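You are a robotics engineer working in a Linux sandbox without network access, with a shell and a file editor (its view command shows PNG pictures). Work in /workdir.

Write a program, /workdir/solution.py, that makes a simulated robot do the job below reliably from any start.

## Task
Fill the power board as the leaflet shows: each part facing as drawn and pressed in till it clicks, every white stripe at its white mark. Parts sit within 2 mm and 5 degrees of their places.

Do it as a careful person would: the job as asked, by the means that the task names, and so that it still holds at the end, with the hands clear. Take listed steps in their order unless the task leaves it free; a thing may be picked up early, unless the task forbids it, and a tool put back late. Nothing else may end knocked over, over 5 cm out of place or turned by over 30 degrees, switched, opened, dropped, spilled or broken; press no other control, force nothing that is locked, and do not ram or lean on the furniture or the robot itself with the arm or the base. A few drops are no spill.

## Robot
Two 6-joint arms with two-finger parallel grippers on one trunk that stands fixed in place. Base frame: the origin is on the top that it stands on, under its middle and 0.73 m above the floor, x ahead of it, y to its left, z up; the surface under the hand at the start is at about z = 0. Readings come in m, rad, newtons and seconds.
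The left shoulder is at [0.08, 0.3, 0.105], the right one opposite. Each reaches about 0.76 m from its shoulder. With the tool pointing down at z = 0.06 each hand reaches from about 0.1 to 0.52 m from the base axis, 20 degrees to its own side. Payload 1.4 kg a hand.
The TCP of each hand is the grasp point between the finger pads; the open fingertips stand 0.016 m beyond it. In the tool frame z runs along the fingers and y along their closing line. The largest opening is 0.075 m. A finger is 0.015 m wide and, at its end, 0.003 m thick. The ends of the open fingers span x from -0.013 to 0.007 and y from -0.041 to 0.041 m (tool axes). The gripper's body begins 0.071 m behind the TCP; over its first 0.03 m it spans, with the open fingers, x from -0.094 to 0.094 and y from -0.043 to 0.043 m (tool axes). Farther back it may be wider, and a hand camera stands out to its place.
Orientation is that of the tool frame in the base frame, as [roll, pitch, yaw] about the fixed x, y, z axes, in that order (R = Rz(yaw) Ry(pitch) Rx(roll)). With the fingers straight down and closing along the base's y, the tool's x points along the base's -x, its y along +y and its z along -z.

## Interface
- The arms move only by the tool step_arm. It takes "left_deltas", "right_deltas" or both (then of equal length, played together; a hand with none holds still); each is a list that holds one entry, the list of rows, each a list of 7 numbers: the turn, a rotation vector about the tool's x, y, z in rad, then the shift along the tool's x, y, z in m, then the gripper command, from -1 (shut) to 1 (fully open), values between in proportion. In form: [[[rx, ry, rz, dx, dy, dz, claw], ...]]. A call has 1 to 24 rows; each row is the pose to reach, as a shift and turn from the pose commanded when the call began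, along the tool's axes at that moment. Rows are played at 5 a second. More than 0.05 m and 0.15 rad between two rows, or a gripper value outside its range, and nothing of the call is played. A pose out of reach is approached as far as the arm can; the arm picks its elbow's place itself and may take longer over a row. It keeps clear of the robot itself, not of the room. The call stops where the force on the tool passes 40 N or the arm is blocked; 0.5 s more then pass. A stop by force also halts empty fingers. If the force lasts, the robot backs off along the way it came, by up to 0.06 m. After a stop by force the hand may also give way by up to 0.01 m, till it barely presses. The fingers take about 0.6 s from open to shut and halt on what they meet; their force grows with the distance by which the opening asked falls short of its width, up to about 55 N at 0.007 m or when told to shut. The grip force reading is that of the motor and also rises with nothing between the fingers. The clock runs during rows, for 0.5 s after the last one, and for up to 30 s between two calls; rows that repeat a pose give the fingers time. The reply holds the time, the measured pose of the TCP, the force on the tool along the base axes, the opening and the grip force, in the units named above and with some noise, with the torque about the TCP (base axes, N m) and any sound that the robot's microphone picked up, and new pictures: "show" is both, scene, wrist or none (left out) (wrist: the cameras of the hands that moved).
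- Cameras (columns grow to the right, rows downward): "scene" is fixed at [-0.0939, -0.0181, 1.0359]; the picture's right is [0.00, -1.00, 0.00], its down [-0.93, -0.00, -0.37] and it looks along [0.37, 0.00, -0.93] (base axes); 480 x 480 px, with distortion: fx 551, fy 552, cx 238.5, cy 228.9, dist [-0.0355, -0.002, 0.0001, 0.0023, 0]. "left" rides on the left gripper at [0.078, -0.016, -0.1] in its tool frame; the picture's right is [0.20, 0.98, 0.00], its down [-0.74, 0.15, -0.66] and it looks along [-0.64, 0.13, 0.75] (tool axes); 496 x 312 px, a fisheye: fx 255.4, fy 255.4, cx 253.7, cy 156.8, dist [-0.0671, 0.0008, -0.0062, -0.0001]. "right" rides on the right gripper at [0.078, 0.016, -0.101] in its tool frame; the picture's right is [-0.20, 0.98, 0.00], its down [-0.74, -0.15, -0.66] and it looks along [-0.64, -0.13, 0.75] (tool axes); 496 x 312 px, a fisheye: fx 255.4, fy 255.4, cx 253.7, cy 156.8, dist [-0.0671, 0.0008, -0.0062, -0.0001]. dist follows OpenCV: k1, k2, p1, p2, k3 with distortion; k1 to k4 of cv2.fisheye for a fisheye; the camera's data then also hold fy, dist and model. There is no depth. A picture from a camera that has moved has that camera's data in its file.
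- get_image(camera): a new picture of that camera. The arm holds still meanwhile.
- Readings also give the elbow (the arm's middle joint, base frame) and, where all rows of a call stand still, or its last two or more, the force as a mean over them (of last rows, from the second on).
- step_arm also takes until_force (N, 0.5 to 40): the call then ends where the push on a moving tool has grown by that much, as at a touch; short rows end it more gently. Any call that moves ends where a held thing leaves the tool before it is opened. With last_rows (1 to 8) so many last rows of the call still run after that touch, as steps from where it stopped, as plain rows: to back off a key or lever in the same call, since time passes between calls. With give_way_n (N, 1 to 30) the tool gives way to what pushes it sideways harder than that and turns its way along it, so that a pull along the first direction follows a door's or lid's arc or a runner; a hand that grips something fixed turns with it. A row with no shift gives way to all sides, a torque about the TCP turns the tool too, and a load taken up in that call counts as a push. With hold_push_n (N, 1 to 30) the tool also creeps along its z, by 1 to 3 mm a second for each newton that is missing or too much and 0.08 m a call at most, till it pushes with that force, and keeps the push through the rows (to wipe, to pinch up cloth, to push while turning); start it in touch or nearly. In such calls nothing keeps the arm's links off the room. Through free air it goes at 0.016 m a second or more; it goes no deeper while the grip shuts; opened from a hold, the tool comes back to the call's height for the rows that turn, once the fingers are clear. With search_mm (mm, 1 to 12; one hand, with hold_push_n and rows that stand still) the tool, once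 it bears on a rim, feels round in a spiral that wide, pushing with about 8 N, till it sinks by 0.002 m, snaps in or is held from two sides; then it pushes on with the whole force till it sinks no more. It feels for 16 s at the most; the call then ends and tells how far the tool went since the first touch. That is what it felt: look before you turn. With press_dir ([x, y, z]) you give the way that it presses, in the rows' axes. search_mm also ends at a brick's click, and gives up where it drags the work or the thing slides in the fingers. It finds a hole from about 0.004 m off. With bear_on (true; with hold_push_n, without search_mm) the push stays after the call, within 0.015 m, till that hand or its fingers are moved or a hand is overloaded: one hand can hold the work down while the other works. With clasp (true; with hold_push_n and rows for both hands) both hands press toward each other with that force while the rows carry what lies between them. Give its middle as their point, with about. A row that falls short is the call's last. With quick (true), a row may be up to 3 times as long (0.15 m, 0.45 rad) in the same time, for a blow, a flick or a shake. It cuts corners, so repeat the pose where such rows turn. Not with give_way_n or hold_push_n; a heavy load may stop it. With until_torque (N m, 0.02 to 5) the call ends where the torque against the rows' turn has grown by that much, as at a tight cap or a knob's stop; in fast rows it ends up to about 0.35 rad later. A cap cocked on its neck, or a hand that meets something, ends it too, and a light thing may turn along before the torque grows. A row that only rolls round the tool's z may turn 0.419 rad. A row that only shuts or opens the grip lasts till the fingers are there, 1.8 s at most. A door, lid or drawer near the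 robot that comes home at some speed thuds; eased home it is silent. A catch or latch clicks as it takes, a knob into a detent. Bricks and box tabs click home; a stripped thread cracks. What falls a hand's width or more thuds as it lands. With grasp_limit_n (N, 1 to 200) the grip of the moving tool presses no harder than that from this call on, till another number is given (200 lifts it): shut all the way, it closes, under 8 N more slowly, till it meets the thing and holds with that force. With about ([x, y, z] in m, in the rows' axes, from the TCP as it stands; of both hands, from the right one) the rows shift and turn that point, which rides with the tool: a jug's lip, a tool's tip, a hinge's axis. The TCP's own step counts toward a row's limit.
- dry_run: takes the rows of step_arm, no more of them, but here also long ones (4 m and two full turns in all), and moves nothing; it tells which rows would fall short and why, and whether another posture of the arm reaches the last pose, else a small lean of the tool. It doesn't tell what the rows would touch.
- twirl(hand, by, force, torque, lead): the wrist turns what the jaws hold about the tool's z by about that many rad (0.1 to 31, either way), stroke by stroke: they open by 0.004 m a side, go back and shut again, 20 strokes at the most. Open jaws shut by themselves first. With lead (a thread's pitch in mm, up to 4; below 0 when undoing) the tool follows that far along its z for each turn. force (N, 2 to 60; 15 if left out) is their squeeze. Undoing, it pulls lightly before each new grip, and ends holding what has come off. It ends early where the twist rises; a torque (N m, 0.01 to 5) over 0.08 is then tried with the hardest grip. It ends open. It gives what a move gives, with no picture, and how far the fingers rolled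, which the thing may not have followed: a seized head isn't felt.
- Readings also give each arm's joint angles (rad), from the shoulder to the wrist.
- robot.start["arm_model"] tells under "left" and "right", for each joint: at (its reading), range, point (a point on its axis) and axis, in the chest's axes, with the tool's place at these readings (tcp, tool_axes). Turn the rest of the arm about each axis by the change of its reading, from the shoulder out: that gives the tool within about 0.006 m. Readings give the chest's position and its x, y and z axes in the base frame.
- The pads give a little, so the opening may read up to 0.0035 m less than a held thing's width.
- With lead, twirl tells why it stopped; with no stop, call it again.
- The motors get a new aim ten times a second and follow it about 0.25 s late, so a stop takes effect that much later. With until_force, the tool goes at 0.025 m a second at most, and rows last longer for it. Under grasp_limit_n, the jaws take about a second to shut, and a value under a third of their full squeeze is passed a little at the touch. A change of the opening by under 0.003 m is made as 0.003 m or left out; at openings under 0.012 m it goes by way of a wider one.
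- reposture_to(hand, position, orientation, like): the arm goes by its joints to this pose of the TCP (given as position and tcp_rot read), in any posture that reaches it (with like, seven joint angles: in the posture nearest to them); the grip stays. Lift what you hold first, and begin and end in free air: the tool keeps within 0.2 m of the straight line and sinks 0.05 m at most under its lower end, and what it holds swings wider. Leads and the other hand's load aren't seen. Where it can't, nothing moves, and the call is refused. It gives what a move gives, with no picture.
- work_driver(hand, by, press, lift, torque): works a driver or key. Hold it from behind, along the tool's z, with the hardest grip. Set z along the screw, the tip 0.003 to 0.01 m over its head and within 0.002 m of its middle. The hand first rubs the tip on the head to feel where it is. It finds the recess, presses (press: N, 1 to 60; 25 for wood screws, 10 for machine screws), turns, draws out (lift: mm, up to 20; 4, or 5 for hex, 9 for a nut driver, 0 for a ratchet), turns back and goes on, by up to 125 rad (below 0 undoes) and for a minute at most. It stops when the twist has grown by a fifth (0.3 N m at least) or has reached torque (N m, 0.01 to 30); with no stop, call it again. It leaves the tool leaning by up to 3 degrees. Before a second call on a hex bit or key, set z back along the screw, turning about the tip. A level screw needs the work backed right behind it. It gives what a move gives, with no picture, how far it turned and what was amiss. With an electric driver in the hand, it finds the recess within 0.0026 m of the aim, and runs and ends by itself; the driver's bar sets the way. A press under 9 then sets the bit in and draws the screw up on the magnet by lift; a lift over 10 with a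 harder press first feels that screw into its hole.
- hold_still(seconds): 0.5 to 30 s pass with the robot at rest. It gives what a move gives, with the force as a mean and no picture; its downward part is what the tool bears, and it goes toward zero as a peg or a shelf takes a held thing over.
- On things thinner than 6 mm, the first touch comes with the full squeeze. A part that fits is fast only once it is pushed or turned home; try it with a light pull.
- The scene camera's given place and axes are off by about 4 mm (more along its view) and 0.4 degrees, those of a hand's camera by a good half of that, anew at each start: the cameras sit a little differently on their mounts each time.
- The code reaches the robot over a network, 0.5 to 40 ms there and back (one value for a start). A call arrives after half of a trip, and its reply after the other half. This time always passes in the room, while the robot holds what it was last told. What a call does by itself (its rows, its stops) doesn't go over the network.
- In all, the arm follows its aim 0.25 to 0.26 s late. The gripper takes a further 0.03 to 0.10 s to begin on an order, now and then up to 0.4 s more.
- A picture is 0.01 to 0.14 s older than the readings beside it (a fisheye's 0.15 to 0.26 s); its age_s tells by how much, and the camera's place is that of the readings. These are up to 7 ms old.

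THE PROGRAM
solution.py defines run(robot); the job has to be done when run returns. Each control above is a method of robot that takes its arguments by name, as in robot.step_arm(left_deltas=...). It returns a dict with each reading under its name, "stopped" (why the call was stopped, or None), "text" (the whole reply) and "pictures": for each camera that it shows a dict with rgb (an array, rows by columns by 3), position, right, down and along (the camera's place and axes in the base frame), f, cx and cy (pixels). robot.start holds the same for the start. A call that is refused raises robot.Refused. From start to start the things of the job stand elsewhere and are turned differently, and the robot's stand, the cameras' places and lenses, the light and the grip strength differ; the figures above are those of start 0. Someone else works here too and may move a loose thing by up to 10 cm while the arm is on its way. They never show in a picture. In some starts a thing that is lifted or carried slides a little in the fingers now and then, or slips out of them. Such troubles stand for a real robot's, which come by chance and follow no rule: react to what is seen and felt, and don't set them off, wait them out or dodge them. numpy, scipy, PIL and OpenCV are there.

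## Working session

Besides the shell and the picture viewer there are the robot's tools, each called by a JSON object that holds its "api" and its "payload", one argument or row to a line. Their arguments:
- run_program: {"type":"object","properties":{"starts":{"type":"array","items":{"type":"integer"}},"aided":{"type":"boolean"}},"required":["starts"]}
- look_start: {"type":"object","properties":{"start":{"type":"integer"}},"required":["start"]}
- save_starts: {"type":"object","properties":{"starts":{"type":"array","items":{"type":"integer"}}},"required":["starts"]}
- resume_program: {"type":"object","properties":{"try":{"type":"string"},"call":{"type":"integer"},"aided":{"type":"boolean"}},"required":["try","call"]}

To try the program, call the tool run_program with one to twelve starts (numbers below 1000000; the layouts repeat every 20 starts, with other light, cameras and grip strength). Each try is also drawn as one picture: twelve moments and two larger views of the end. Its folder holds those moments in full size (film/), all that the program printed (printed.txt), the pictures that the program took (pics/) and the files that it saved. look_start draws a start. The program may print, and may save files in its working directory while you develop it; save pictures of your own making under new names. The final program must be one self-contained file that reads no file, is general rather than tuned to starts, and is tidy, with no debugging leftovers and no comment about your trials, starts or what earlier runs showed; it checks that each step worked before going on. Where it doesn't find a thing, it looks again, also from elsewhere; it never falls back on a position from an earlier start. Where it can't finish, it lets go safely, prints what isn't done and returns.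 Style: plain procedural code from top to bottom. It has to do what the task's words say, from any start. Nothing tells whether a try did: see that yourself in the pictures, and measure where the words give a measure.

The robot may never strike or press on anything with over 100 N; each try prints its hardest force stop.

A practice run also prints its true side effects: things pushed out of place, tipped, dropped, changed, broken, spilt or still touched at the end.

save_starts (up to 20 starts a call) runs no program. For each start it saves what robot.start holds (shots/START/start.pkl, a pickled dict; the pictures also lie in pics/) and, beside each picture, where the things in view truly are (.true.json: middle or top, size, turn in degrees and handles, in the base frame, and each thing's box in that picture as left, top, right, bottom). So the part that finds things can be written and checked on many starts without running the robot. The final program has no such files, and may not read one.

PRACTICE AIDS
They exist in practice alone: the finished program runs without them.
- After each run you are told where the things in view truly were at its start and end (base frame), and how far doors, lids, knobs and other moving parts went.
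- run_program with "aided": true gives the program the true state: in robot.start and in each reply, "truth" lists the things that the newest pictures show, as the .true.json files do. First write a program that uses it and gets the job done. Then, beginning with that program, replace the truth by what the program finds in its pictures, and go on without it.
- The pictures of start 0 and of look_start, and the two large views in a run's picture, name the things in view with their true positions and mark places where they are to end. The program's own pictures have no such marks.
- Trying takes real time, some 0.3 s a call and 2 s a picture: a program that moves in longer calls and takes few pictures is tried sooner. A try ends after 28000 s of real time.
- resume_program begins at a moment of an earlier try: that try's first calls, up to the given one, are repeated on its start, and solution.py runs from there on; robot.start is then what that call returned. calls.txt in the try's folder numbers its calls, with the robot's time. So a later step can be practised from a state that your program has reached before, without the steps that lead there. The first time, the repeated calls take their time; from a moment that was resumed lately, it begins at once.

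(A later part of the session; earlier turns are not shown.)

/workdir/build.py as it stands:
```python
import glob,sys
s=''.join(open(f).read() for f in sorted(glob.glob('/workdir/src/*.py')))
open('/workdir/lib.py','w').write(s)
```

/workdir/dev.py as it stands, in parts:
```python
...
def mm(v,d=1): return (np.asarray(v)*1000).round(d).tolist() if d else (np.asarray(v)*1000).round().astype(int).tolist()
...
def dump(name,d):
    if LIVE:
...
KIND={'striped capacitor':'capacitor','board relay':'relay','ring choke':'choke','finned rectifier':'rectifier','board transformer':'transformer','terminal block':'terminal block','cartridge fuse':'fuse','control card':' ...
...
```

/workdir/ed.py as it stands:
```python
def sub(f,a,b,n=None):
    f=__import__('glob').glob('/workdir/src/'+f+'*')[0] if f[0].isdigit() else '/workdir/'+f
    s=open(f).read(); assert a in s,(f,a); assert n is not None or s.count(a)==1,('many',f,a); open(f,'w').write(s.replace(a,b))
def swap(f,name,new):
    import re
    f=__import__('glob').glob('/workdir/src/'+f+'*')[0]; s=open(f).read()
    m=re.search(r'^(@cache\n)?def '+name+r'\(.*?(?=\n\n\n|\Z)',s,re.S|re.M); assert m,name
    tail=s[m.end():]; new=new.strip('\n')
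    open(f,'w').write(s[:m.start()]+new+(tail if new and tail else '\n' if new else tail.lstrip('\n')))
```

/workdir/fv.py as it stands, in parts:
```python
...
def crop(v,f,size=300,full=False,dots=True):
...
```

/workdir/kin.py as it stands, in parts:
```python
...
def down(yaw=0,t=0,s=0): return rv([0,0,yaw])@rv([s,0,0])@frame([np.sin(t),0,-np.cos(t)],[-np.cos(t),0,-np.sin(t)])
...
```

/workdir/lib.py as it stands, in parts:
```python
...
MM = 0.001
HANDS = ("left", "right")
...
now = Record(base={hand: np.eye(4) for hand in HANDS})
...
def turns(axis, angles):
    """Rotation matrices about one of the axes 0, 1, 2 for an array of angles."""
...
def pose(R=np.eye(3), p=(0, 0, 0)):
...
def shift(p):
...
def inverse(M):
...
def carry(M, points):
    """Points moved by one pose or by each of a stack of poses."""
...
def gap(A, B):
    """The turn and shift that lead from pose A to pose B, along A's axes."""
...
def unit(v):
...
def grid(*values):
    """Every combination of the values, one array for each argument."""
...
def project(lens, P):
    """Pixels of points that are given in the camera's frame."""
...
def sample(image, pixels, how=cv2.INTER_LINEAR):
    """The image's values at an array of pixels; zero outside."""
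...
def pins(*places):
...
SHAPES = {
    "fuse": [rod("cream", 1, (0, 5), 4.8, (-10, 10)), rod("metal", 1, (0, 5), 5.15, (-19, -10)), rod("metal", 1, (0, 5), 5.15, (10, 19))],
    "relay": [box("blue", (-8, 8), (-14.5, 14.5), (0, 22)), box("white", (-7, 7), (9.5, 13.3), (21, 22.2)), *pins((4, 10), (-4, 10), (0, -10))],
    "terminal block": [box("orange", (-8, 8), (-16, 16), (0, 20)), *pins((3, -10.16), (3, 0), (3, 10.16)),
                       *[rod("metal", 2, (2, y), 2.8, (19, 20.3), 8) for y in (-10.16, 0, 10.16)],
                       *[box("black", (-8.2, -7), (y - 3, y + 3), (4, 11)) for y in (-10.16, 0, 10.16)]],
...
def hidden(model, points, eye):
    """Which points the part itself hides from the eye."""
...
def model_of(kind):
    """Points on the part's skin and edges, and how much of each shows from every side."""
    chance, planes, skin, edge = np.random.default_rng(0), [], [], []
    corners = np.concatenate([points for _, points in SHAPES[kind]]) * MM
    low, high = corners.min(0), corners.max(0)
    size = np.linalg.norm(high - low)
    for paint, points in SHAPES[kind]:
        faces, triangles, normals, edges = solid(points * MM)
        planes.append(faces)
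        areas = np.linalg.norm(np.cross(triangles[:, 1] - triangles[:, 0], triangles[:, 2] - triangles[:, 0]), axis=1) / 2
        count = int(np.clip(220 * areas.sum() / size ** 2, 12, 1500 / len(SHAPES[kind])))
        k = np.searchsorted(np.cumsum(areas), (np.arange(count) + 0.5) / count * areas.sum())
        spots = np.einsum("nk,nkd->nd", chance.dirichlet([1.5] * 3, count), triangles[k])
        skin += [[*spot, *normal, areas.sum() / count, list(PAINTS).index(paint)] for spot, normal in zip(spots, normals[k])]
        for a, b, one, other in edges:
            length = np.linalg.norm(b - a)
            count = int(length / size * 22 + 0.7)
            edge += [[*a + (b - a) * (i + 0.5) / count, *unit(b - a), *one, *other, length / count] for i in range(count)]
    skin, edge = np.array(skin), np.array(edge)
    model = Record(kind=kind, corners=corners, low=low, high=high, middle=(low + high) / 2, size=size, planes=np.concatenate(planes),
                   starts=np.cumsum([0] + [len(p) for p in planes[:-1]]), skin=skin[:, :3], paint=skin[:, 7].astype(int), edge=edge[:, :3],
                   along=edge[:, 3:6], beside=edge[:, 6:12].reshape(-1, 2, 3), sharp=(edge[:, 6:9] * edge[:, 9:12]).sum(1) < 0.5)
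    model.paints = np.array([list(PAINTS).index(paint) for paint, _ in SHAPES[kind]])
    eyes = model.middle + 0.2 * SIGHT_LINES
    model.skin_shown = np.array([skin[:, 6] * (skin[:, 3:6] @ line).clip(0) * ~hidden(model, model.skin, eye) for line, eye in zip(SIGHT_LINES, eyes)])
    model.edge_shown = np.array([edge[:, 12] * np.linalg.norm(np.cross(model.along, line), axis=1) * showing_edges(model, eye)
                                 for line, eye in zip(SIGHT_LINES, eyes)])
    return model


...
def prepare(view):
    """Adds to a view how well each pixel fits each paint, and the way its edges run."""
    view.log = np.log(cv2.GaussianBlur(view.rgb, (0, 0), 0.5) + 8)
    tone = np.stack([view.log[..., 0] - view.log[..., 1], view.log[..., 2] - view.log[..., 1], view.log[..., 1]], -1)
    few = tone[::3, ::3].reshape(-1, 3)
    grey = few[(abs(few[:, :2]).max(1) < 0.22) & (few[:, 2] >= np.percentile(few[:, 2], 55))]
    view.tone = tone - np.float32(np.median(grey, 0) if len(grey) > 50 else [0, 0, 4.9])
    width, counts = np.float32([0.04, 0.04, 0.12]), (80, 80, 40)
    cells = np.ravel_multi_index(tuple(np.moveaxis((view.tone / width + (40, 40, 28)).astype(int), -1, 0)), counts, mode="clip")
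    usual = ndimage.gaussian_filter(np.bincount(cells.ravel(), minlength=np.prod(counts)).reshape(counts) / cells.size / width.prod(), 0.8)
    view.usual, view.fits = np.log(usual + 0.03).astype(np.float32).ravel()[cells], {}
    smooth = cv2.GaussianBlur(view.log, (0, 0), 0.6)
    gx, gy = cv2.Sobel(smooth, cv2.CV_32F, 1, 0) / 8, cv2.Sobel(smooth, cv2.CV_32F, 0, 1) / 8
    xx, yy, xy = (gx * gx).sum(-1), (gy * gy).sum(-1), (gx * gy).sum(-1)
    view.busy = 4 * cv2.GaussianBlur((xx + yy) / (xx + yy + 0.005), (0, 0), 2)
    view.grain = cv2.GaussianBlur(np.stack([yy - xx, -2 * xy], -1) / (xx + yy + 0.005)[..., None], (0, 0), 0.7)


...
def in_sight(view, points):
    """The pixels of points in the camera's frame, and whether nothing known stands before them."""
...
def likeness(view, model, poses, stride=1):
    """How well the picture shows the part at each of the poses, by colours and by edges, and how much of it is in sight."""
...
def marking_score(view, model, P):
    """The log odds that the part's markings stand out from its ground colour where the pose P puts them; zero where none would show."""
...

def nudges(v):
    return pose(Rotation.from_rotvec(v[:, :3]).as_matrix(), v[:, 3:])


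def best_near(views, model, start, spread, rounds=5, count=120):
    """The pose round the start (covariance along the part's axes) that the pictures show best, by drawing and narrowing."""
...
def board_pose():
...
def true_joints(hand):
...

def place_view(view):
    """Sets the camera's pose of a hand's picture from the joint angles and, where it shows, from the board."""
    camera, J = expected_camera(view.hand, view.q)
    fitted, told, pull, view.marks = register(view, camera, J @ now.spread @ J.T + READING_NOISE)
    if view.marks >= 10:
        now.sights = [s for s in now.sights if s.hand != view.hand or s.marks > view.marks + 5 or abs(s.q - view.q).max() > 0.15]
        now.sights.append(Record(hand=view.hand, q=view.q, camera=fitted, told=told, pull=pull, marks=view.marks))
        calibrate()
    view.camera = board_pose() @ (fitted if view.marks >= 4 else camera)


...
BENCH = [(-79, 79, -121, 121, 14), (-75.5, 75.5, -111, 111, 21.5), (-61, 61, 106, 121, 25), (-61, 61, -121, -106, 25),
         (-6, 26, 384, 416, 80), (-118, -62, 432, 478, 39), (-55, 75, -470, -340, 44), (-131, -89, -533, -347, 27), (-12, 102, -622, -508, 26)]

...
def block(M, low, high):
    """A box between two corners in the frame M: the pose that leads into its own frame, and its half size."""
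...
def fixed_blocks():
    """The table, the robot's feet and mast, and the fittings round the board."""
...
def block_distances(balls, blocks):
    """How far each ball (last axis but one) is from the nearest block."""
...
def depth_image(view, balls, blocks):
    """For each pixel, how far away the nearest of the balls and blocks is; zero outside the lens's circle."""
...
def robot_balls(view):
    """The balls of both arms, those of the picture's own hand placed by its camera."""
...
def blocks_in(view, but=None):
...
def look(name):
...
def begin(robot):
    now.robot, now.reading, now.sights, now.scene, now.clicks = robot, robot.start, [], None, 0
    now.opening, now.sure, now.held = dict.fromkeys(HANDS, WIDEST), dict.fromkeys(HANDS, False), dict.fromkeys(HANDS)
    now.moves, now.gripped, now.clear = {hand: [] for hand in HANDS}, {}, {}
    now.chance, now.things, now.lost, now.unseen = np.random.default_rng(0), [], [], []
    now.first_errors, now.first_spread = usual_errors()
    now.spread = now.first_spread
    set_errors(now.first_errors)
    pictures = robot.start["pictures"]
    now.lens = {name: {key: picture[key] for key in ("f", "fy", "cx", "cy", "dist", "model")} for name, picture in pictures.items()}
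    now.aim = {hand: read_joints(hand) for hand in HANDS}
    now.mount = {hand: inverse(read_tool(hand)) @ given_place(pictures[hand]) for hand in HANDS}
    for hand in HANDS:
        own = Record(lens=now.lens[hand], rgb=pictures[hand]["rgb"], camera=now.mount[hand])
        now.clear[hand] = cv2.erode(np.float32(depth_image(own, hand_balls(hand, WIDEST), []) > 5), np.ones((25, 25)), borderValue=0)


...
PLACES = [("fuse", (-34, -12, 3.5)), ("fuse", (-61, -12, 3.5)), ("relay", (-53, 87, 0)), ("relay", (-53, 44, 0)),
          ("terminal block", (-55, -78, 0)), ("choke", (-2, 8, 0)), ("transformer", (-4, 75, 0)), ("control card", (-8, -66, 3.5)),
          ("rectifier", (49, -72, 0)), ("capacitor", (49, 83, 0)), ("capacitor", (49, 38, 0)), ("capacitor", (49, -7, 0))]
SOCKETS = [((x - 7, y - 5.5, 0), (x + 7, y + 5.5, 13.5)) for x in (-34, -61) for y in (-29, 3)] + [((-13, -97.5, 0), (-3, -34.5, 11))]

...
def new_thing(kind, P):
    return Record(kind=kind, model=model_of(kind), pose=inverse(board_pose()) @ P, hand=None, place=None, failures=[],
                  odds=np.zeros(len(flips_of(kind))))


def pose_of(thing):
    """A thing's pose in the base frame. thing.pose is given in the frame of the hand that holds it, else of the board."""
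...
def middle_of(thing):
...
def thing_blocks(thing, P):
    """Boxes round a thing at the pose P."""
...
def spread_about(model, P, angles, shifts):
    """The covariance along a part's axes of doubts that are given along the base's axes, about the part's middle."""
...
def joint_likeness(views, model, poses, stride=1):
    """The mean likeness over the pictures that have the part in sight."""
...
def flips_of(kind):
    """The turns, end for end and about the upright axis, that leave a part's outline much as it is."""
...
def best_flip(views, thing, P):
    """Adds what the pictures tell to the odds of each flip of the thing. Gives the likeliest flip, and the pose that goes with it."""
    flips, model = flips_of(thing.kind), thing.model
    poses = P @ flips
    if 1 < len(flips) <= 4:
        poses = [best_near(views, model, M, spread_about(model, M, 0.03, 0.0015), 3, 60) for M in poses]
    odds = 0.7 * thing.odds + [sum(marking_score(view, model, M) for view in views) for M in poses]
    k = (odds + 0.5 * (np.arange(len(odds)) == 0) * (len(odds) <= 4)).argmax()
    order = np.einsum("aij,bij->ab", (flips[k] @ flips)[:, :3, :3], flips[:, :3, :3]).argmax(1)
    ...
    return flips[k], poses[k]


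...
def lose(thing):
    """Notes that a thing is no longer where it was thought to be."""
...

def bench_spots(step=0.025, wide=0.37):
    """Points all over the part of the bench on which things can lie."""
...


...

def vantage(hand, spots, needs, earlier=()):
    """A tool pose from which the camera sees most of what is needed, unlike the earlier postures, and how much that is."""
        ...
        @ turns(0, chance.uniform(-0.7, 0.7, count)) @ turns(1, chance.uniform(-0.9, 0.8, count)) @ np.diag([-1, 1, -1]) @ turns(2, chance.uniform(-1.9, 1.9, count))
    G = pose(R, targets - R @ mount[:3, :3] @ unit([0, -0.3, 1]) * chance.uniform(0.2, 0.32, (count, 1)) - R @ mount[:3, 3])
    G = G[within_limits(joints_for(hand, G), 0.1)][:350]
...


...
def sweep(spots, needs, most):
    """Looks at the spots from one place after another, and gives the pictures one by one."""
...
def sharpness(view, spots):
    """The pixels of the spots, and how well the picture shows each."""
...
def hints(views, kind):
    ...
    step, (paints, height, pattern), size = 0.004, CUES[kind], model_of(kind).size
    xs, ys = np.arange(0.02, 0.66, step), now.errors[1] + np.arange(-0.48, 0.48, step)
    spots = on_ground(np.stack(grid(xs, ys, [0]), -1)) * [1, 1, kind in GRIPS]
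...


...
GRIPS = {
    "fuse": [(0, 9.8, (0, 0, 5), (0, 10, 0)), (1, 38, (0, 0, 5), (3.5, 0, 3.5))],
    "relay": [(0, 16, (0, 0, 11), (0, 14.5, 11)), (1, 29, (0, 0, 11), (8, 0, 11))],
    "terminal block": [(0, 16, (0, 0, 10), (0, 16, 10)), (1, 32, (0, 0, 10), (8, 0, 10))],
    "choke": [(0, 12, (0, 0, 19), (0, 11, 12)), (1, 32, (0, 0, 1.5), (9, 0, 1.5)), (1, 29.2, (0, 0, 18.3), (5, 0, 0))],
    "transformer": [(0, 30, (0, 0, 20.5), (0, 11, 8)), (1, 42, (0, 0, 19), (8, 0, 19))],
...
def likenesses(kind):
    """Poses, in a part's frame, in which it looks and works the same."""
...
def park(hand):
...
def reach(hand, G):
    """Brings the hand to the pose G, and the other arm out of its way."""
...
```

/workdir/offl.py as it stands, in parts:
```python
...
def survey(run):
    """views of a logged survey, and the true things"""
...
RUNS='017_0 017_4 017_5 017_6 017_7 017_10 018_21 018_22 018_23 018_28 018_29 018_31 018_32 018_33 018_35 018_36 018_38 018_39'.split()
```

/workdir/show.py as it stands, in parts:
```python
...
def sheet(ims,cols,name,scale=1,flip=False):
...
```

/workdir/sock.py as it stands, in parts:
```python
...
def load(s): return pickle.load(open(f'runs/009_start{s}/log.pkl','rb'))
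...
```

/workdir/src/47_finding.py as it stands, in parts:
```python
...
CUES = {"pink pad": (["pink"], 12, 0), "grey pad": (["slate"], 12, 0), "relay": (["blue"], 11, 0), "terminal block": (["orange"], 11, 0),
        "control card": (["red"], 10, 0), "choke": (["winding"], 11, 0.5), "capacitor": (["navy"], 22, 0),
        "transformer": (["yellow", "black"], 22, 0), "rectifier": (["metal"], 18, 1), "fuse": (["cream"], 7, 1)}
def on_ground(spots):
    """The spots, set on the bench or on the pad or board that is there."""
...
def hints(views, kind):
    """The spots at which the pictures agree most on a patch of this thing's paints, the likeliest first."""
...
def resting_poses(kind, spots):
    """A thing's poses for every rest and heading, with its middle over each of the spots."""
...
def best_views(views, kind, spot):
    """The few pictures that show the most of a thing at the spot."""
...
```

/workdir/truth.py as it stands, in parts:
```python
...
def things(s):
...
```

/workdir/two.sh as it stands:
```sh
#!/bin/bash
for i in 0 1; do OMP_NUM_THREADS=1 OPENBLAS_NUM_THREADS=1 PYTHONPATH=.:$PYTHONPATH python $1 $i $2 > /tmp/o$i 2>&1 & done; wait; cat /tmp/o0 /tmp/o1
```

View /workdir/start0/pics/000_scene.png

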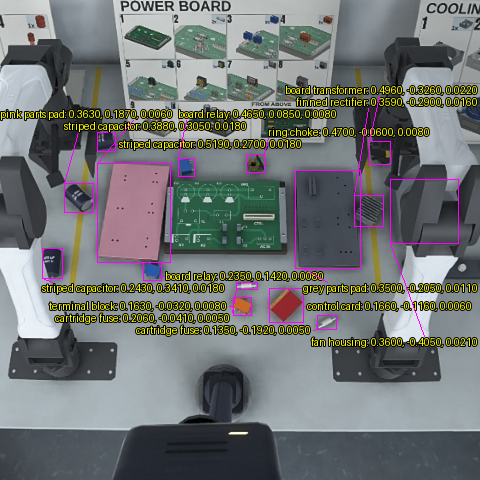

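```bash
cd /workdir && cat > /tmp/e1.py <<'EOF'
from ed import *
sub('15','''    view.log = np.log(cv2.GaussianBlur(view.rgb, (0, 0), 0.5) + 8)
    tone = np.stack([view.log[..., 0] - view.log[..., 1], view.log[..., 2] - view.log[..., 1], view.log[..., 1]], -1)''',
'''    log = np.log(cv2.GaussianBlur(view.rgb, (0, 0), 0.5) + 8)
    tone = np.stack([log[..., 0] - log[..., 1], log[..., 2] - log[..., 1], log[..., 1]], -1)''')
sub('15','cv2.GaussianBlur(view.log, (0, 0), 0.6)','cv2.GaussianBlur(log, (0, 0), 0.6)')
sub('40','''SOCKETS = [((x - 7, y - 5.5, 0), (x + 7, y + 5.5, 13.5)) for x in (-34, -61) for y in (-29, 3)] + [((-13, -97.5, 0), (-3, -34.5, 11))]''',
'''SOCKETS = [((x - dx, -12 - dy, 0), (x + dx, -12 + dy, top)) for x in (-34, -61) for dx, dy, top in ((7, 18, 13), (3, 22, 10.5))] \\
    + [((-13, -97.5, 0), (-3, -34.5, 11))]''')
sub('40','''    return Record(kind=kind, model=model_of(kind), pose=inverse(board_pose()) @ P, hand=None, place=None, failures=[],
                  odds=np.zeros(len(flips_of(kind))))''','''    return Record(kind=kind, model=model_of(kind), pose=inverse(board_pose()) @ P, hand=None, place=None, failures=[], setbacks=0,
                  clearness=None, odds=np.zeros(len(flips_of(kind))))''')
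swap('47','locate','''
def usual_rest(kind, P):
    """A little more likeness for poses in which a thing lies on its broad side."""
    return 0.07 * (abs(P[..., 2, 2]) < 0.5 if kind == "capacitor" else abs(P[..., 2, 0]) > 0.55)


def locate(views, kind, spot, earlier=()):
    """The likeness and the pose of a thing that lies near the spot, flat or leaning on something."""
    model, found = model_of(kind), []
    step = max(0.12 * model.size, 0.005) if kind in GRIPS else 0.015
    steps = np.arange(-2, 3) * step if kind not in GRIPS or kind == "control card" else np.arange(-1, 2) * step
    poses = resting_poses(kind, spot + np.stack(grid(steps, steps, [0]), -1))
    scores = np.concatenate([joint_likeness(views, model, some, 4) for some in np.array_split(poses, len(poses) // 1000 + 1)]) + usual_rest(kind, poses)
    starts = list(earlier)
    for _ in range(5):
        starts.append(poses[scores.argmax()])
        scores[np.einsum("nij,ij->n", poses[:, :3, :3], starts[-1][:3, :3]) > 2.7] -= 0.3
    for P in starts:
        P = best_near(views, model, P, spread_about(model, P, (0.003, 0.003, 0.12), (0.6 * step, 0.6 * step, 0.001)), 4, 80)
        found.append((joint_likeness(views, model, P[None])[0] + usual_rest(kind, P), P))
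    for _, P in sorted(found, key=lambda pair: -pair[0])[:3 * (kind in GRIPS)]:
        P = best_near(views, model, P, spread_about(model, P, (0.15, 0.15, 0.08), 0.003), 5, 100)
        found.append((joint_likeness(views, model, P[None])[0] + usual_rest(kind, P) - 0.05, P))
    return max(found, key=lambda pair: pair[0])
''')
open('src/47_finding.py','a').write('''


def missing(kind):
    return max(sum(name == kind for name, _ in PLACES), 1) - sum(thing.kind == kind for thing in now.things)


def settle_on(thing, views, P):
    """Gives a loose thing the pose P, or that flip of it which its markings speak for. Parts mostly lie front down."""
    thing.odds = 2.0 * ((P @ flips_of(thing.kind))[:, 2, 0] > 0.3) * (thing.kind != "capacitor")
    thing.pose = inverse(board_pose()) @ best_flip(views, thing, P)[1]


def find_things(views):
    """Adds to the known things those that are missing and show in the pictures."""
    for view in views:
        view.depth = depth_image(view, view.balls, fixed_blocks()[1:] + blocks_in(view))
    for kind in filter(missing, CUES):
        found = []
        for rank, spot in enumerate(hints(views, kind)[:missing(kind) + (4 if kind == "fuse" else 1)]):
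            seen = best_views(views, kind, spot)
            score, P = locate(seen, kind, spot)
            refuted = sum(name == kind and np.linalg.norm((where - spot)[:2]) < 0.025 for name, where in now.phantoms)
            found.append((score - 0.06 * max(rank + 1 - missing(kind), 0) - 0.2 * refuted, P, seen))
        for score, P, seen in sorted(found, key=lambda candidate: -candidate[0]):
            thing, taken = new_thing(kind, P), [b for other in now.things if other.kind in GRIPS for b in thing_blocks(other, pose_of(other))]
            if missing(kind) and score > 0.35 and block_distances(np.r_[middle_of(thing), 0.003][None], taken)[0] > 0:
                settle_on(thing, seen, P)
                now.things.append(thing)
                for view in views:
                    view.depth = np.minimum(view.depth, depth_image(view, view.balls[:0], thing_blocks(thing, pose_of(thing))))
        for view in views:
            view.fits.clear()


def search(most, around=(), wide=0.37):
    """Takes that many pictures of the bench, chiefly round the given points, and finds the missing things in them."""
    now.unseen, spots = [block(np.eye(4), (50, -700, 0), (600, 700, 55))], bench_spots(wide)
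    needs = sum(np.exp(-((spots - point) ** 2).sum(1) / 0.1 ** 2) for point in around) if len(around) else np.ones(len(spots))
    for hand in HANDS:
        park(hand)
    views = [look("scene"), *sweep(spots, needs, most)]
    now.unseen = []
    find_things(views)


def examine(thing):
    """Looks at a loose thing from two sides and fits it anew, or notes that it is not there."""
    spot, earlier, views, score = middle_of(thing), [], [], 0
    for hand in [HANDS[int(spot[1] < 0)]] * 4 + [HANDS[int(spot[1] >= 0)]] * 2:
        G = vantage(hand, spot[None], np.ones(1), earlier, 0.14)[0] if len(views) < 2 else None
        if G is not None and reach(hand, G):
            earlier.append(true_joints(hand))
            view = look(hand)
            view.depth = depth_image(view, view.balls, fixed_blocks()[1:] + blocks_in(view, thing))
            views += [view] * int(likeness(view, thing.model, pose_of(thing)[None])[1][0] > 0.6)
    if views:
        score, P = locate(views, thing.kind, on_ground(spot[None])[0], [pose_of(thing)])
    if score > 0.45:
        thing.clearness = score
        settle_on(thing, views, P)
    else:
        now.phantoms.append((thing.kind, spot))
        lose(thing)
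''')
sub('45','def bench_spots(step=0.025, wide=0.37):','def bench_spots(wide, step=0.025):')
sub('45','def vantage(hand, spots, needs, earlier=()):','def vantage(hand, spots, needs, earlier=(), near=0.2):')
sub('45','chance.uniform(0.2, 0.32, (count, 1))','chance.uniform(near, 1.6 * near, (count, 1))')
sub('30','now.chance, now.things, now.lost, now.unseen = np.random.default_rng(0), [], [], []','now.chance, now.things, now.lost, now.phantoms, now.unseen = np.random.default_rng(0), [], [], [], []')
sub('30','''        place_view(view)
    view.balls = robot_balls(view)''','''        place_view(view)
    view.balls = robot_balls(view)''')
EOF
PYTHONPATH=. python /tmp/e1.py && python build.py && cat > /tmp/a.py <<'EOF'
from offl import *
import time,sys,collections,fv
ims=[]
for run in RUNS[int(sys.argv[1])::2]:
    views,truth=survey(run); out=[]; t0=time.time(); now.phantoms=[]
    views=[v for v in views if 'learn_arm' not in v.tag]
    find_things(views)
    for th in now.things:
        kind=th.kind; P=pose_of(th); T=[t for t in truth if t.kind==kind]; m=th.model
        if not T: out.append(kind[:3]+'??'); continue
        t=min(T,key=lambda t:np.linalg.norm(t.c-carry(P,m.middle))); d=np.linalg.norm((t.c-carry(P,m.middle))[:3 if kind in GRIPS else 2])
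        S=likenesses(kind) if kind in GRIPS else pose(turns(2,np.array([0,np.pi])))
        a=min(np.linalg.norm(gap(t.P@s,P)[:3]) for s in S) if kind not in('fuse','capacitor') else np.arccos(abs(P[:3,1]@t.P[:3,1])) if kind=='fuse' else np.arccos(P[2,2])-np.radians(t.t['tilt'])
        if abs(a)>.12 or d>.006: out.append(f"{kind[:3]} {d*1000:.0f}/{np.degrees(a):.0f}")
    print(run,len(views),[k[:3] for k in CUES if missing(k)],*out,f'{time.time()-t0:.0f}s',sep=', ',flush=True)
EOF
./two.sh /tmp/a.py
```

```text
017_0, 11, [], rel 1/9, ter 4/178, rec 6/179, 17s
017_5, 11, [], cho 4/7, fus 408/42, 18s
017_7, 11, [], rel 5/179, rec 7/179, 19s
018_21, 13, [], rel 419/102, ter 5/179, tra 9/179, 22s
018_23, 13, [], rec 5/179, 24s
018_29, 13, [], gre 19/0, ter 1/8, rec 3/177, 20s
018_32, 13, [], 22s
018_35, 13, [], cho 1/9, rec 5/179, fus 189/43, 21s
018_38, 13, [], rel 6/180, rel 4/180, cho 8/179, cap 7/3, rec 6/180, 20s
017_4, 11, [], rel 3/11, cho 1/22, rec 7/178, 17s
017_6, 11, [], rel 6/17, cho 6/26, rec 6/178, fus 3/14, 17s
017_10, 11, [], ter 4/180, tra 419/155, 17s
018_22, 13, [], 25s
018_28, 13, [], rec 5/180, 22s
018_31, 13, [], ter 1/11, con 1/13, cho 8/179, 22s
018_33, 13, [], rel 5/180, rec 2/175, 23s
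018_36, 13, [], 20s
018_39, 13, [], cho 6/169, 19s
```

```bash
cd /workdir && cat > /tmp/b.py <<'EOF'
from offl import *
import time,sys,collections,fv,show
ims=[]
for run in ['017_0','018_21','018_38','017_10'] if sys.argv[1]=='0' else ['017_5','018_35','018_23','017_6']:
    views,truth=survey(run); out=[]; t0=time.time(); now.phantoms=[]
    views=[v for v in views if 'learn_arm' not in v.tag]
    find_things(views)
    for th in now.things:
        kind=th.kind; P=pose_of(th); T=[t for t in truth if t.kind==kind]; m=th.model
        t=min(T,key=lambda t:np.linalg.norm(t.c-carry(P,m.middle))); d=np.linalg.norm((t.c-carry(P,m.middle))[:3 if kind in GRIPS else 2])
        S=likenesses(kind) if kind in GRIPS else pose(turns(2,np.array([0,np.pi])))
        a=min(np.linalg.norm(gap(t.P@s,P)[:3]) for s in S) if kind not in('fuse','capacitor') else np.arccos(abs(P[:3,1]@t.P[:3,1])) if kind=='fuse' else np.arccos(P[2,2])-np.radians(t.t['tilt'])
        if abs(a)>.3 or d>.01:
            for v in views: v.depth=depth_image(v,v.balls,fixed_blocks()[1:]+blocks_in(v,th))
            v=best_views(views,kind,on_ground(middle_of(th)[None])[0])[0]
            im=fv.crop(v.raw|dict(camera=v.camera),dict(kind=kind,P=P),200); cv2.putText(im,f"{run} {kind[:3]} {d*1000:.0f}/{np.degrees(a):.0f}",(2,12),0,.42,(255,255,0)); ims.append(im)
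            print(run,kind,mm(middle_of(th),0),t.t['tilt'],mm(t.c,0),th.odds[:4].round(1))
pickle.dump(ims,open(f'/tmp/ims{sys.argv[1]}.pkl','wb'))
EOF
./two.sh /tmp/b.py; python -c "
import pickle,show
show.sheet(sum([pickle.load(open(f'/tmp/ims{i}.pkl','rb')) for i in (0,1)],[]),6,'a')"
```

```text
017_0 terminal block [165, -32, 9] 90 [162, -30, 8] [ 0. -7. -0. -7.]
017_0 rectifier [360, -283, 13] 83 [358, -288, 16] [ 0. -7.  0. -7.]
018_21 relay [363, 290, 19] 90 [113, -45, 8] [ 0.  0.  0. -0.]
018_21 terminal block [199, -343, 9] 90 [194, -341, 8] [ 0.  -7.   0.5 -7. ]
018_21 transformer [322, -496, 15] 105 [322, -488, 19] [ 0.  -6.8 -0.9 -7. ]
018_38 relay [153, 469, 8] 90 [158, 465, 8] [ 0.  -1.3  0.3 -1.1]
018_38 relay [223, 157, 9] 90 [227, 158, 8] [ 0.  -1.4  0.5 -1.6]
018_38 choke [183, 321, 8] 95 [175, 322, 8] [ 0.  -1.1]
018_38 rectifier [152, 166, 13] 90 [151, 171, 13] [ 0. -7.  0. -7.]
017_10 terminal block [226, -53, 9] 90 [227, -49, 8] [ 0.  -7.  -0.6 -7. ]
017_10 transformer [81, -265, 21] 139 [470, -109, 22] [ 0.   0.  -6.4 -6.5]
017_5 fuse [264, 433, 11] 0 [257, 25, 5] [0.]
018_35 rectifier [402, -201, 12] 90 [399, -196, 13] [ 0.  -7.   0.1 -7. ]
018_35 fuse [528, -258, 9] 0 [376, -147, 17] [0.]
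018_23 rectifier [255, -199, 13] 90 [255, -204, 13] [ 0. -7.  0. -7.]
017_6 relay [160, 349, 5] 90 [164, 351, 8] [ 0.  -1.4 -0.  -1.4]
017_6 choke [328, 387, 8] 70 [326, 386, 13] [ 0.  -0.3]
017_6 rectifier [107, -115, 13] 90 [106, -109, 13] [ 0. -7. -0. -7.]
```

View /workdir/v/a.png

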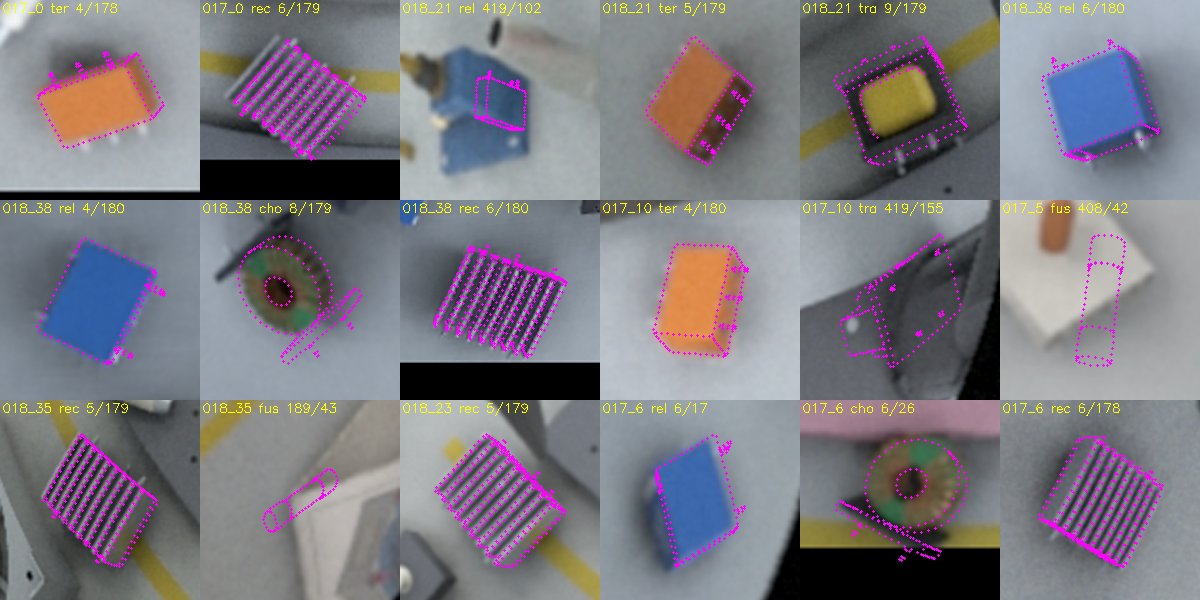

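```bash
cd /workdir && cat > /tmp/c.py <<'EOF'
from offl import *
import show
ims=[]
def draw_block(im,v,into,half,M):
    c=np.stack(grid((-1,1),(-1,1),(-1,1)),-1)
    for i in range(8):
        for j in range(i):
            if (c[i]!=c[j]).sum()==1:
                pts=project(v.lens,carry(inverse(v.camera)@inverse(into),np.linspace(c[i],c[j],8)*half))@M[:,:2].T+M[:,2]
                cv2.polylines(im,[pts.clip(-999,999).round().astype(np.int32)],False,(255,0,255),1)
for run in ['018_21','017_5','018_38']:
    views,truth=survey(run); spot=carry(board_pose(),np.array([-.03,.42,0.]))
    for v in views: v.depth=depth_image(v,v.balls,[])
    w=[sharpness(v,spot+np.array([[0,0,0],[.04,0,0],[-.06,0,0],[0,.04,0],[0,-.04,0]]))[1].mean() for v in views]
    for k in np.argsort(w)[::-1][:2]:
        v=views[k]; c=project(v.lens,carry(inverse(v.camera),spot)); h=110; size=400; s=size/(2*h); M=np.array([[-s,0,s*(c[0]+h)],[0,-s,s*(c[1]+h)]])
        im=cv2.warpAffine(v.rgb,M,(size,size),flags=cv2.INTER_CUBIC).clip(0,255).astype(np.uint8)
        for into,half in fixed_blocks()[11:13]: draw_block(im,v,into,half,M)
        ims.append(im)
    print(run,mm(now.errors[:3]),[(t['name'],mm(np.subtract(t['centre'],now.errors[:3]*[1,1,0]),0),t.get('size')) for t in {t['name']:t for v in views for t in v.truth if t['name'] not in KIND}.values()])
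show.sheet(ims,3,'a')
EOF
PYTHONPATH=.:$PYTHONPATH python /tmp/c.py | cut -c1-1500
```

```text
018_21 [349.5, -200.1, 21.0] [('push rivet', [-110, -372, 14], [0.013, 0.013, 0.021]), ('fan housing', [10, -405, 21], [0.124, 0.124, 0.042]), ('power board leaflet', [274, 0, 133], [0.42, 0.193, 0.265]), ('gas diffuser', [-90, 600, 11], [0.02, 0.019, 0.022]), ('copper contact tip', [-90, 455, 21], [0.01, 0.01, 0.031]), ('contact tip rack', [-90, 455, 6], [0.05, 0.04, 0.012]), ('gas nozzle', [10, 400, 39], [0.025, 0.024, 0.078]), ('rivet rack', [-110, -440, 8], [0.18, 0.036, 0.015])]
017_5 [351.7, 2.0, 20.9] [('push rivet', [-112, -419, 14], [0.013, 0.013, 0.021]), ('fan housing', [8, -407, 21], [0.124, 0.124, 0.042]), ('gas nozzle', [8, 398, 39], [0.025, 0.024, 0.078]), ('copper contact tip', [-92, 453, 21], [0.01, 0.01, 0.031]), ('contact tip rack', [-92, 453, 6], [0.05, 0.04, 0.012]), ('power board leaflet', [272, -2, 133], [0.42, 0.193, 0.265])]
018_38 [350.9, 200.2, 21.0] [('shaft cap', [-81, -590, 6], [0.016, 0.016, 0.011]), ('finger guard', [-1, -715, 14], [0.118, 0.118, 0.027]), ('fan rotor', [44, -565, 12], [0.107, 0.108, 0.024]), ('push rivet', [-111, -372, 14], [0.013, 0.013, 0.021]), ('gas nozzle', [9, 400, 39], [0.025, 0.024, 0.078]), ('copper contact tip', [-91, 455, 21], [0.01, 0.01, 0.031]), ('power board leaflet', [273, 0, 133], [0.42, 0.193, 0.265]), ('fan housing', [9, -405, 21], [0.124, 0.124, 0.042]), ('contact tip rack', [-91, 455, 6], [0.05, 0.04, 0.012])]
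```

View /workdir/v/a.png

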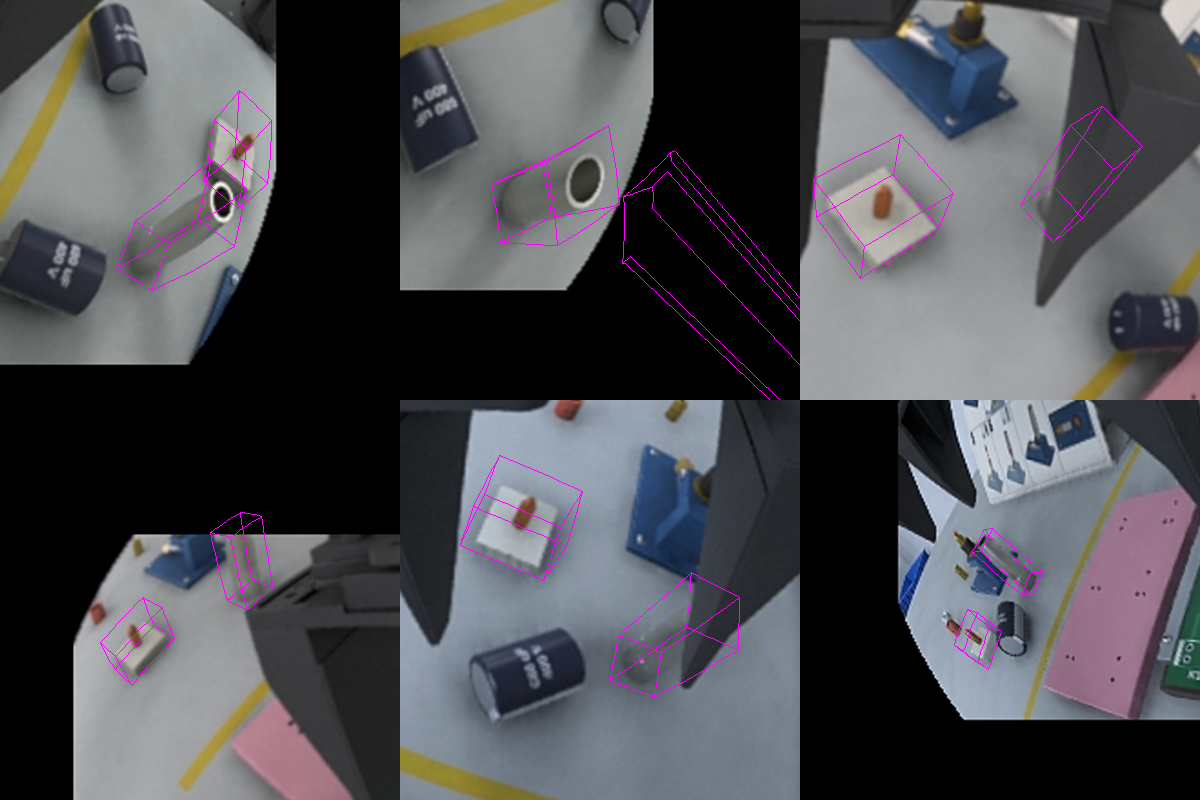

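```bash
cd /workdir && cat > /tmp/c.py <<'EOF'
from offl import *
import show
ims=[]
def draw_block(im,v,into,half,M):
    c=np.stack(grid((-1,1),(-1,1),(-1,1)),-1)
    for i in range(8):
        for j in range(i):
            if (c[i]!=c[j]).sum()==1:
                pts=project(v.lens,carry(inverse(v.camera)@inverse(into),np.linspace(c[i],c[j],8)*half))@M[:,:2].T+M[:,2]
                cv2.polylines(im,[pts.clip(-999,999).round().astype(np.int32)],False,(255,0,255),1)
C=[]
for run in RUNS:
    views,truth=survey(run); spot=carry(board_pose(),np.array([.0,.55,0.03])); level=board_pose()@shift(-now.errors[2]*Z)
    for v in views:
        v.depth=depth_image(v,v.balls,[]); w=sharpness(v,spot+np.array([[0,0,0],[.04,0,0],[-.04,0,0],[0,.07,0],[0,-.06,0],[0,0,.07]]))[1]
        w=(w>0).mean()**3*np.sqrt(w.mean())
        c=project(v.lens,carry(inverse(v.camera),spot)); h=.16*v.lens['f']/np.linalg.norm(v.camera[:3,3]-spot); size=300; s=size/(2*h); M=np.array([[s,0,s*(h-c[0])],[0,s,s*(h-c[1])]])
        if w>.1:
            im=cv2.warpAffine(v.rgb,M,(size,size),flags=cv2.INTER_CUBIC).clip(0,255).astype(np.uint8)
            draw_block(im,v,*block(level,(-25,475,0),(45,625,110)),M); cv2.putText(im,f"{run} {mm(v.camera[:3,3]-spot,0)}",(2,12),0,.42,(255,255,0)); C.append((w,im))
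C.sort(key=lambda c:-c[0]); print(len(C))
show.sheet([c[1] for c in C[:8]],4,'a')
EOF
PYTHONPATH=.:$PYTHONPATH python /tmp/c.py | cut -c1-1500
```

```text
58
```

View /workdir/v/a.png

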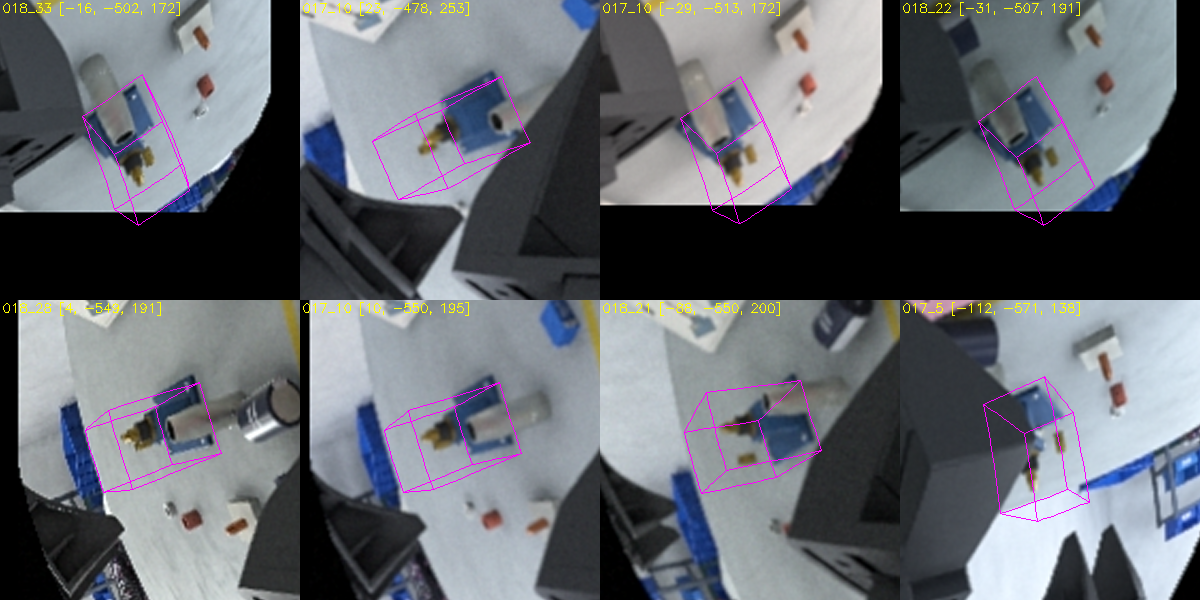

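```bash
cd /workdir && cat > /tmp/e2.py <<'EOF'
from ed import *
sub('25','''(-131, -89, -533, -347, 27), (-12, 102, -622, -508, 26)]''','''(-131, -89, -533, -347, 27), (-140, 105, -780, -505, 28),
         (-25, 55, 478, 590, 112), (-140, 60, 480, 700, 25)]''')
sub('47','now.errors[1] + np.arange(-0.48, 0.48, step)','now.errors[1] + np.arange(-0.46, 0.46, step)')
sub('05','''    eyes = model.middle''','''    model.pins = [points[:-2].mean(0) * MM + np.outer(np.linspace(-1.7, 1, 6) * MM, Z) for _, points in SHAPES[kind] if points[:, 2].min() == -5]
    eyes = model.middle''')
sub('15','''def nudges(v):''','''def pin_score(view, model, P):
    """The log odds that thin lines show where the pose P puts the part's pins."""
    M, score = inverse(view.camera) @ P, 0
    eye = inverse(M)[:3, 3]
    for points in model.pins:
        pixels, seen = in_sight(view, carry(M, points))
        if seen.all() and not hidden(model, points + 0.002 * unit(eye - points), eye).any():
            along = pixels[-1] - pixels[0]
            profile = sample(view.tone, pixels[:, None] + np.arange(-4.5, 4.6, 0.5)[:, None] * unit(along[::-1] * [1, -1]))[..., 2].mean(0)
            sides = profile[5:-5] - np.array([profile[:-10], profile[10:]])
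            ridge = max(sides.min(0).max(), -0.5 * sides.max(0).min())
            score += 1.2 * np.tanh((ridge - 0.045) / 0.03) * min(np.linalg.norm(along) / 2.5, 1)
    return score


def nudges(v):''')
sub('45','marking_score(view, model, M) for view in views','marking_score(view, model, M) + pin_score(view, model, M) for view in views')
EOF
PYTHONPATH=. python /tmp/e2.py && python build.py && ./two.sh /tmp/a.py
```

```text
017_0, 11, [], rel 1/9, rec 6/179, 18s
017_5, 11, [], rel 1/178, cho 4/7, fus 408/42, 21s
017_7, 11, [], 14s
018_21, 13, [], 13s
018_23, 13, [], rel 5/180, rel 4/180, 20s
018_29, 13, [], gre 19/0, rel 1/180, 17s
018_32, 13, [], 16s
018_35, 13, [], rel 1/180, cho 1/9, fus 189/43, 16s
018_38, 13, [], 14s
017_4, 11, [], rel 5/178, rel 3/11, cho 1/23, cap 8/4, 18s
017_6, 11, [], rel 4/179, cho 7/13, fus 3/14, 18s
017_10, 11, [], tra 422/60, 15s
018_22, 13, [], rel 1/179, 15s
018_28, 13, [], fus 3/12, 14s
018_31, 13, [], con 1/13, 16s
018_33, 13, [], rel 4/179, rec 2/175, fus 1/7, 16s
018_36, 13, [], 18s
018_39, 13, [], rel 1/180, cho 4/12, 16s
```

```bash
cd /workdir && cat > /tmp/d.py <<'EOF'
from offl import *
import sys
def pin_data(view,model,P):
    M=inverse(view.camera)@P; eye=inverse(M)[:3,3]; out=[]
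    for points in model.pins:
        pixels,seen=in_sight(view,carry(M,points))
        if seen.all() and not hidden(model,points+0.002*unit(eye-points),eye).any():
            along=pixels[-1]-pixels[0]
            profile=sample(view.tone,pixels[:,None]+np.arange(-4.5,4.6,0.5)[:,None]*unit(along[::-1]*[1,-1]))[...,2].mean(0)
            sides=profile[5:-5]-np.array([profile[:-10],profile[10:]])
            out.append((sides.min(0).max(),-sides.max(0).min(),np.linalg.norm(along),np.linalg.norm(eye)))
    return out
D=[]
for run in RUNS[int(sys.argv[1])::2]:
    views,truth=survey(run); now.phantoms=[]
    find_things([v for v in views if 'learn_arm' not in v.tag])
    for th in now.things:
        kind=th.kind; P=pose_of(th); m=th.model
        if not m.pins or kind=='capacitor': continue
        t=min([t for t in truth if t.kind==kind],key=lambda t:np.linalg.norm(t.c-middle_of(th)))
        if np.linalg.norm(t.c-middle_of(th))>.02: continue
        for v in views: v.depth=depth_image(v,v.balls,fixed_blocks()[1:]+blocks_in(v,th))
        vs=best_views(views,kind,on_ground(middle_of(th)[None])[0])
        poses=[best_near(vs,m,M,spread_about(m,M,0.03,0.0015),3,60) for M in P@flips_of(kind)]
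        a=[min(np.linalg.norm(gap(t.P@s,Q)[:3]) for s in likenesses(kind)) for Q in poses]; k=int(np.argmin(a))
        if a[k]>.5: continue
        D.append(dict(run=run,kind=kind,true=k,prior=[2.*(Q[2,0]>.3) for Q in poses],mark=[[marking_score(v,m,Q) for v in vs] for Q in poses],pins=[[pin_data(v,m,Q) for v in vs] for Q in poses]))
        for v in views: v.fits.clear()
pickle.dump(D,open(f'/tmp/D{sys.argv[1]}.pkl','wb'))
EOF
./two.sh /tmp/d.py; cat > /tmp/d2.py <<'EOF'
import pickle,numpy as np
np.set_printoptions(precision=2,suppress=True,linewidth=200)
D=sum([pickle.load(open(f'/tmp/D{i}.pkl','rb')) for i in (0,1)],[])
for kind in sorted({d['kind'] for d in D}):
    T=[];F=[]
    for d in D:
        if d['kind']!=kind: continue
        n=len(d['pins'])
        T+=sum(d['pins'][d['true']],[]); F+=sum(d['pins'][(d['true']+n//2)%n],[])
    T=np.array(T);F=np.array(F); T=T[T[:,2]>1.5];F=F[F[:,2]>1.5]
    print(kind,len(T),'bright',np.percentile(T[:,0],(10,25,50,75)),np.percentile(F[:,0],(50,75,90,97)),'dark',np.percentile(T[:,1],(25,50,75,90)),np.percentile(F[:,1],(50,75,90,97)))
def ev(f,name):
    bad={}
    for d in D:
        s=np.array(d['prior'])+np.sum(d['mark'],1)+[sum(f(p) for p in fl) for fl in d['pins']]
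        if s.argmax()!=d['true']: bad.setdefault(d['kind'][:3],[]).append(round(s.max()-s[d['true']],1))
    print(name,len(D),bad)
ev(lambda p:0,'none')
for th in (.03,.045,.06):
  for neg in (0.2,.5):
    for k in (1.5,2.5):
        ev(lambda p:k*np.mean([(np.clip((b-th)/.04,-neg,1))*min(l/2.5,1) for b,dk,l,r in p]) if p else 0,f'{th} {neg} {k}')
EOF
python /tmp/d2.py | sed 's/np.float64//g'
```

```text
choke 60 bright [-0.04  0.02  0.11  0.25] [-0.02 -0.01  0.    0.02] dark [-0.01  0.02  0.07  0.12] [-0.01  0.    0.01  0.05]
rectifier 119 bright [0.01 0.07 0.18 0.35] [0.02 0.08 0.19 0.38] dark [-0.    0.05  0.12  0.29] [0.02 0.09 0.2  0.38]
relay 233 bright [-0.06 -0.01  0.08  0.24] [-0.02  0.    0.03  0.15] dark [-0.04  0.01  0.08  0.18] [-0.01  0.02  0.05  0.15]
terminal block 108 bright [-0.02  0.04  0.16  0.25] [-0.02  0.02  0.05  0.09] dark [-0.02  0.01  0.06  0.1 ] [0.   0.03 0.06 0.09]
transformer 154 bright [-0.07  0.    0.19  0.46] [-0.02  0.01  0.02  0.04] dark [-0.03  0.02  0.09  0.21] [-0.    0.01  0.02  0.05]
none 107 {'ter': [(0.5)], 'rec': [(0.0), (0.1), (0.0), (0.1)], 'cho': [(0.4), (0.1), (1.1), (0.6)]}
0.03 0.2 1.5 107 {'rec': [(0.5), (1.7)], 'rel': [(0.3)], 'cho': [(0.4)]}
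0.03 0.2 2.5 107 {'rec': [(0.8), (2.9)], 'rel': [(0.1), (0.8), (1.1)], 'cho': [(0.4)]}
0.03 0.5 1.5 107 {'rec': [(0.5), (1.6)], 'cho': [(0.4)]}
0.03 0.5 2.5 107 {'rec': [(0.9), (2.7)], 'rel': [(0.0), (0.8), (1.3)], 'cho': [(0.4)]}
0.045 0.2 1.5 107 {'rec': [(0.3), (2.1)], 'rel': [(0.3)], 'cho': [(0.4)]}
0.045 0.2 2.5 107 {'rel': [(0.7), (0.1), (0.8), (1.0)], 'rec': [(0.5), (3.6)], 'cho': [(0.4)]}
0.045 0.5 1.5 107 {'rec': [(0.1), (1.9)], 'cho': [(0.4)]}
0.045 0.5 2.5 107 {'rel': [(0.9), (0.8), (1.2)], 'rec': [(0.2), (3.2)], 'cho': [(0.4)]}
0.06 0.2 1.5 107 {'rec': [(0.1), (2.9)], 'rel': [(0.3)], 'cho': [(0.4)]}
0.06 0.2 2.5 107 {'rel': [(0.2), (0.1), (0.8), (0.8)], 'rec': [(0.3), (4.8)], 'cho': [(0.4)]}
0.06 0.5 1.5 107 {'cho': [(0.4)], 'rec': [(2.6)]}
0.06 0.5 2.5 107 {'rel': [(1.2), (0.8), (1.1)], 'cho': [(0.4)], 'rec': [(4.3)]}
```

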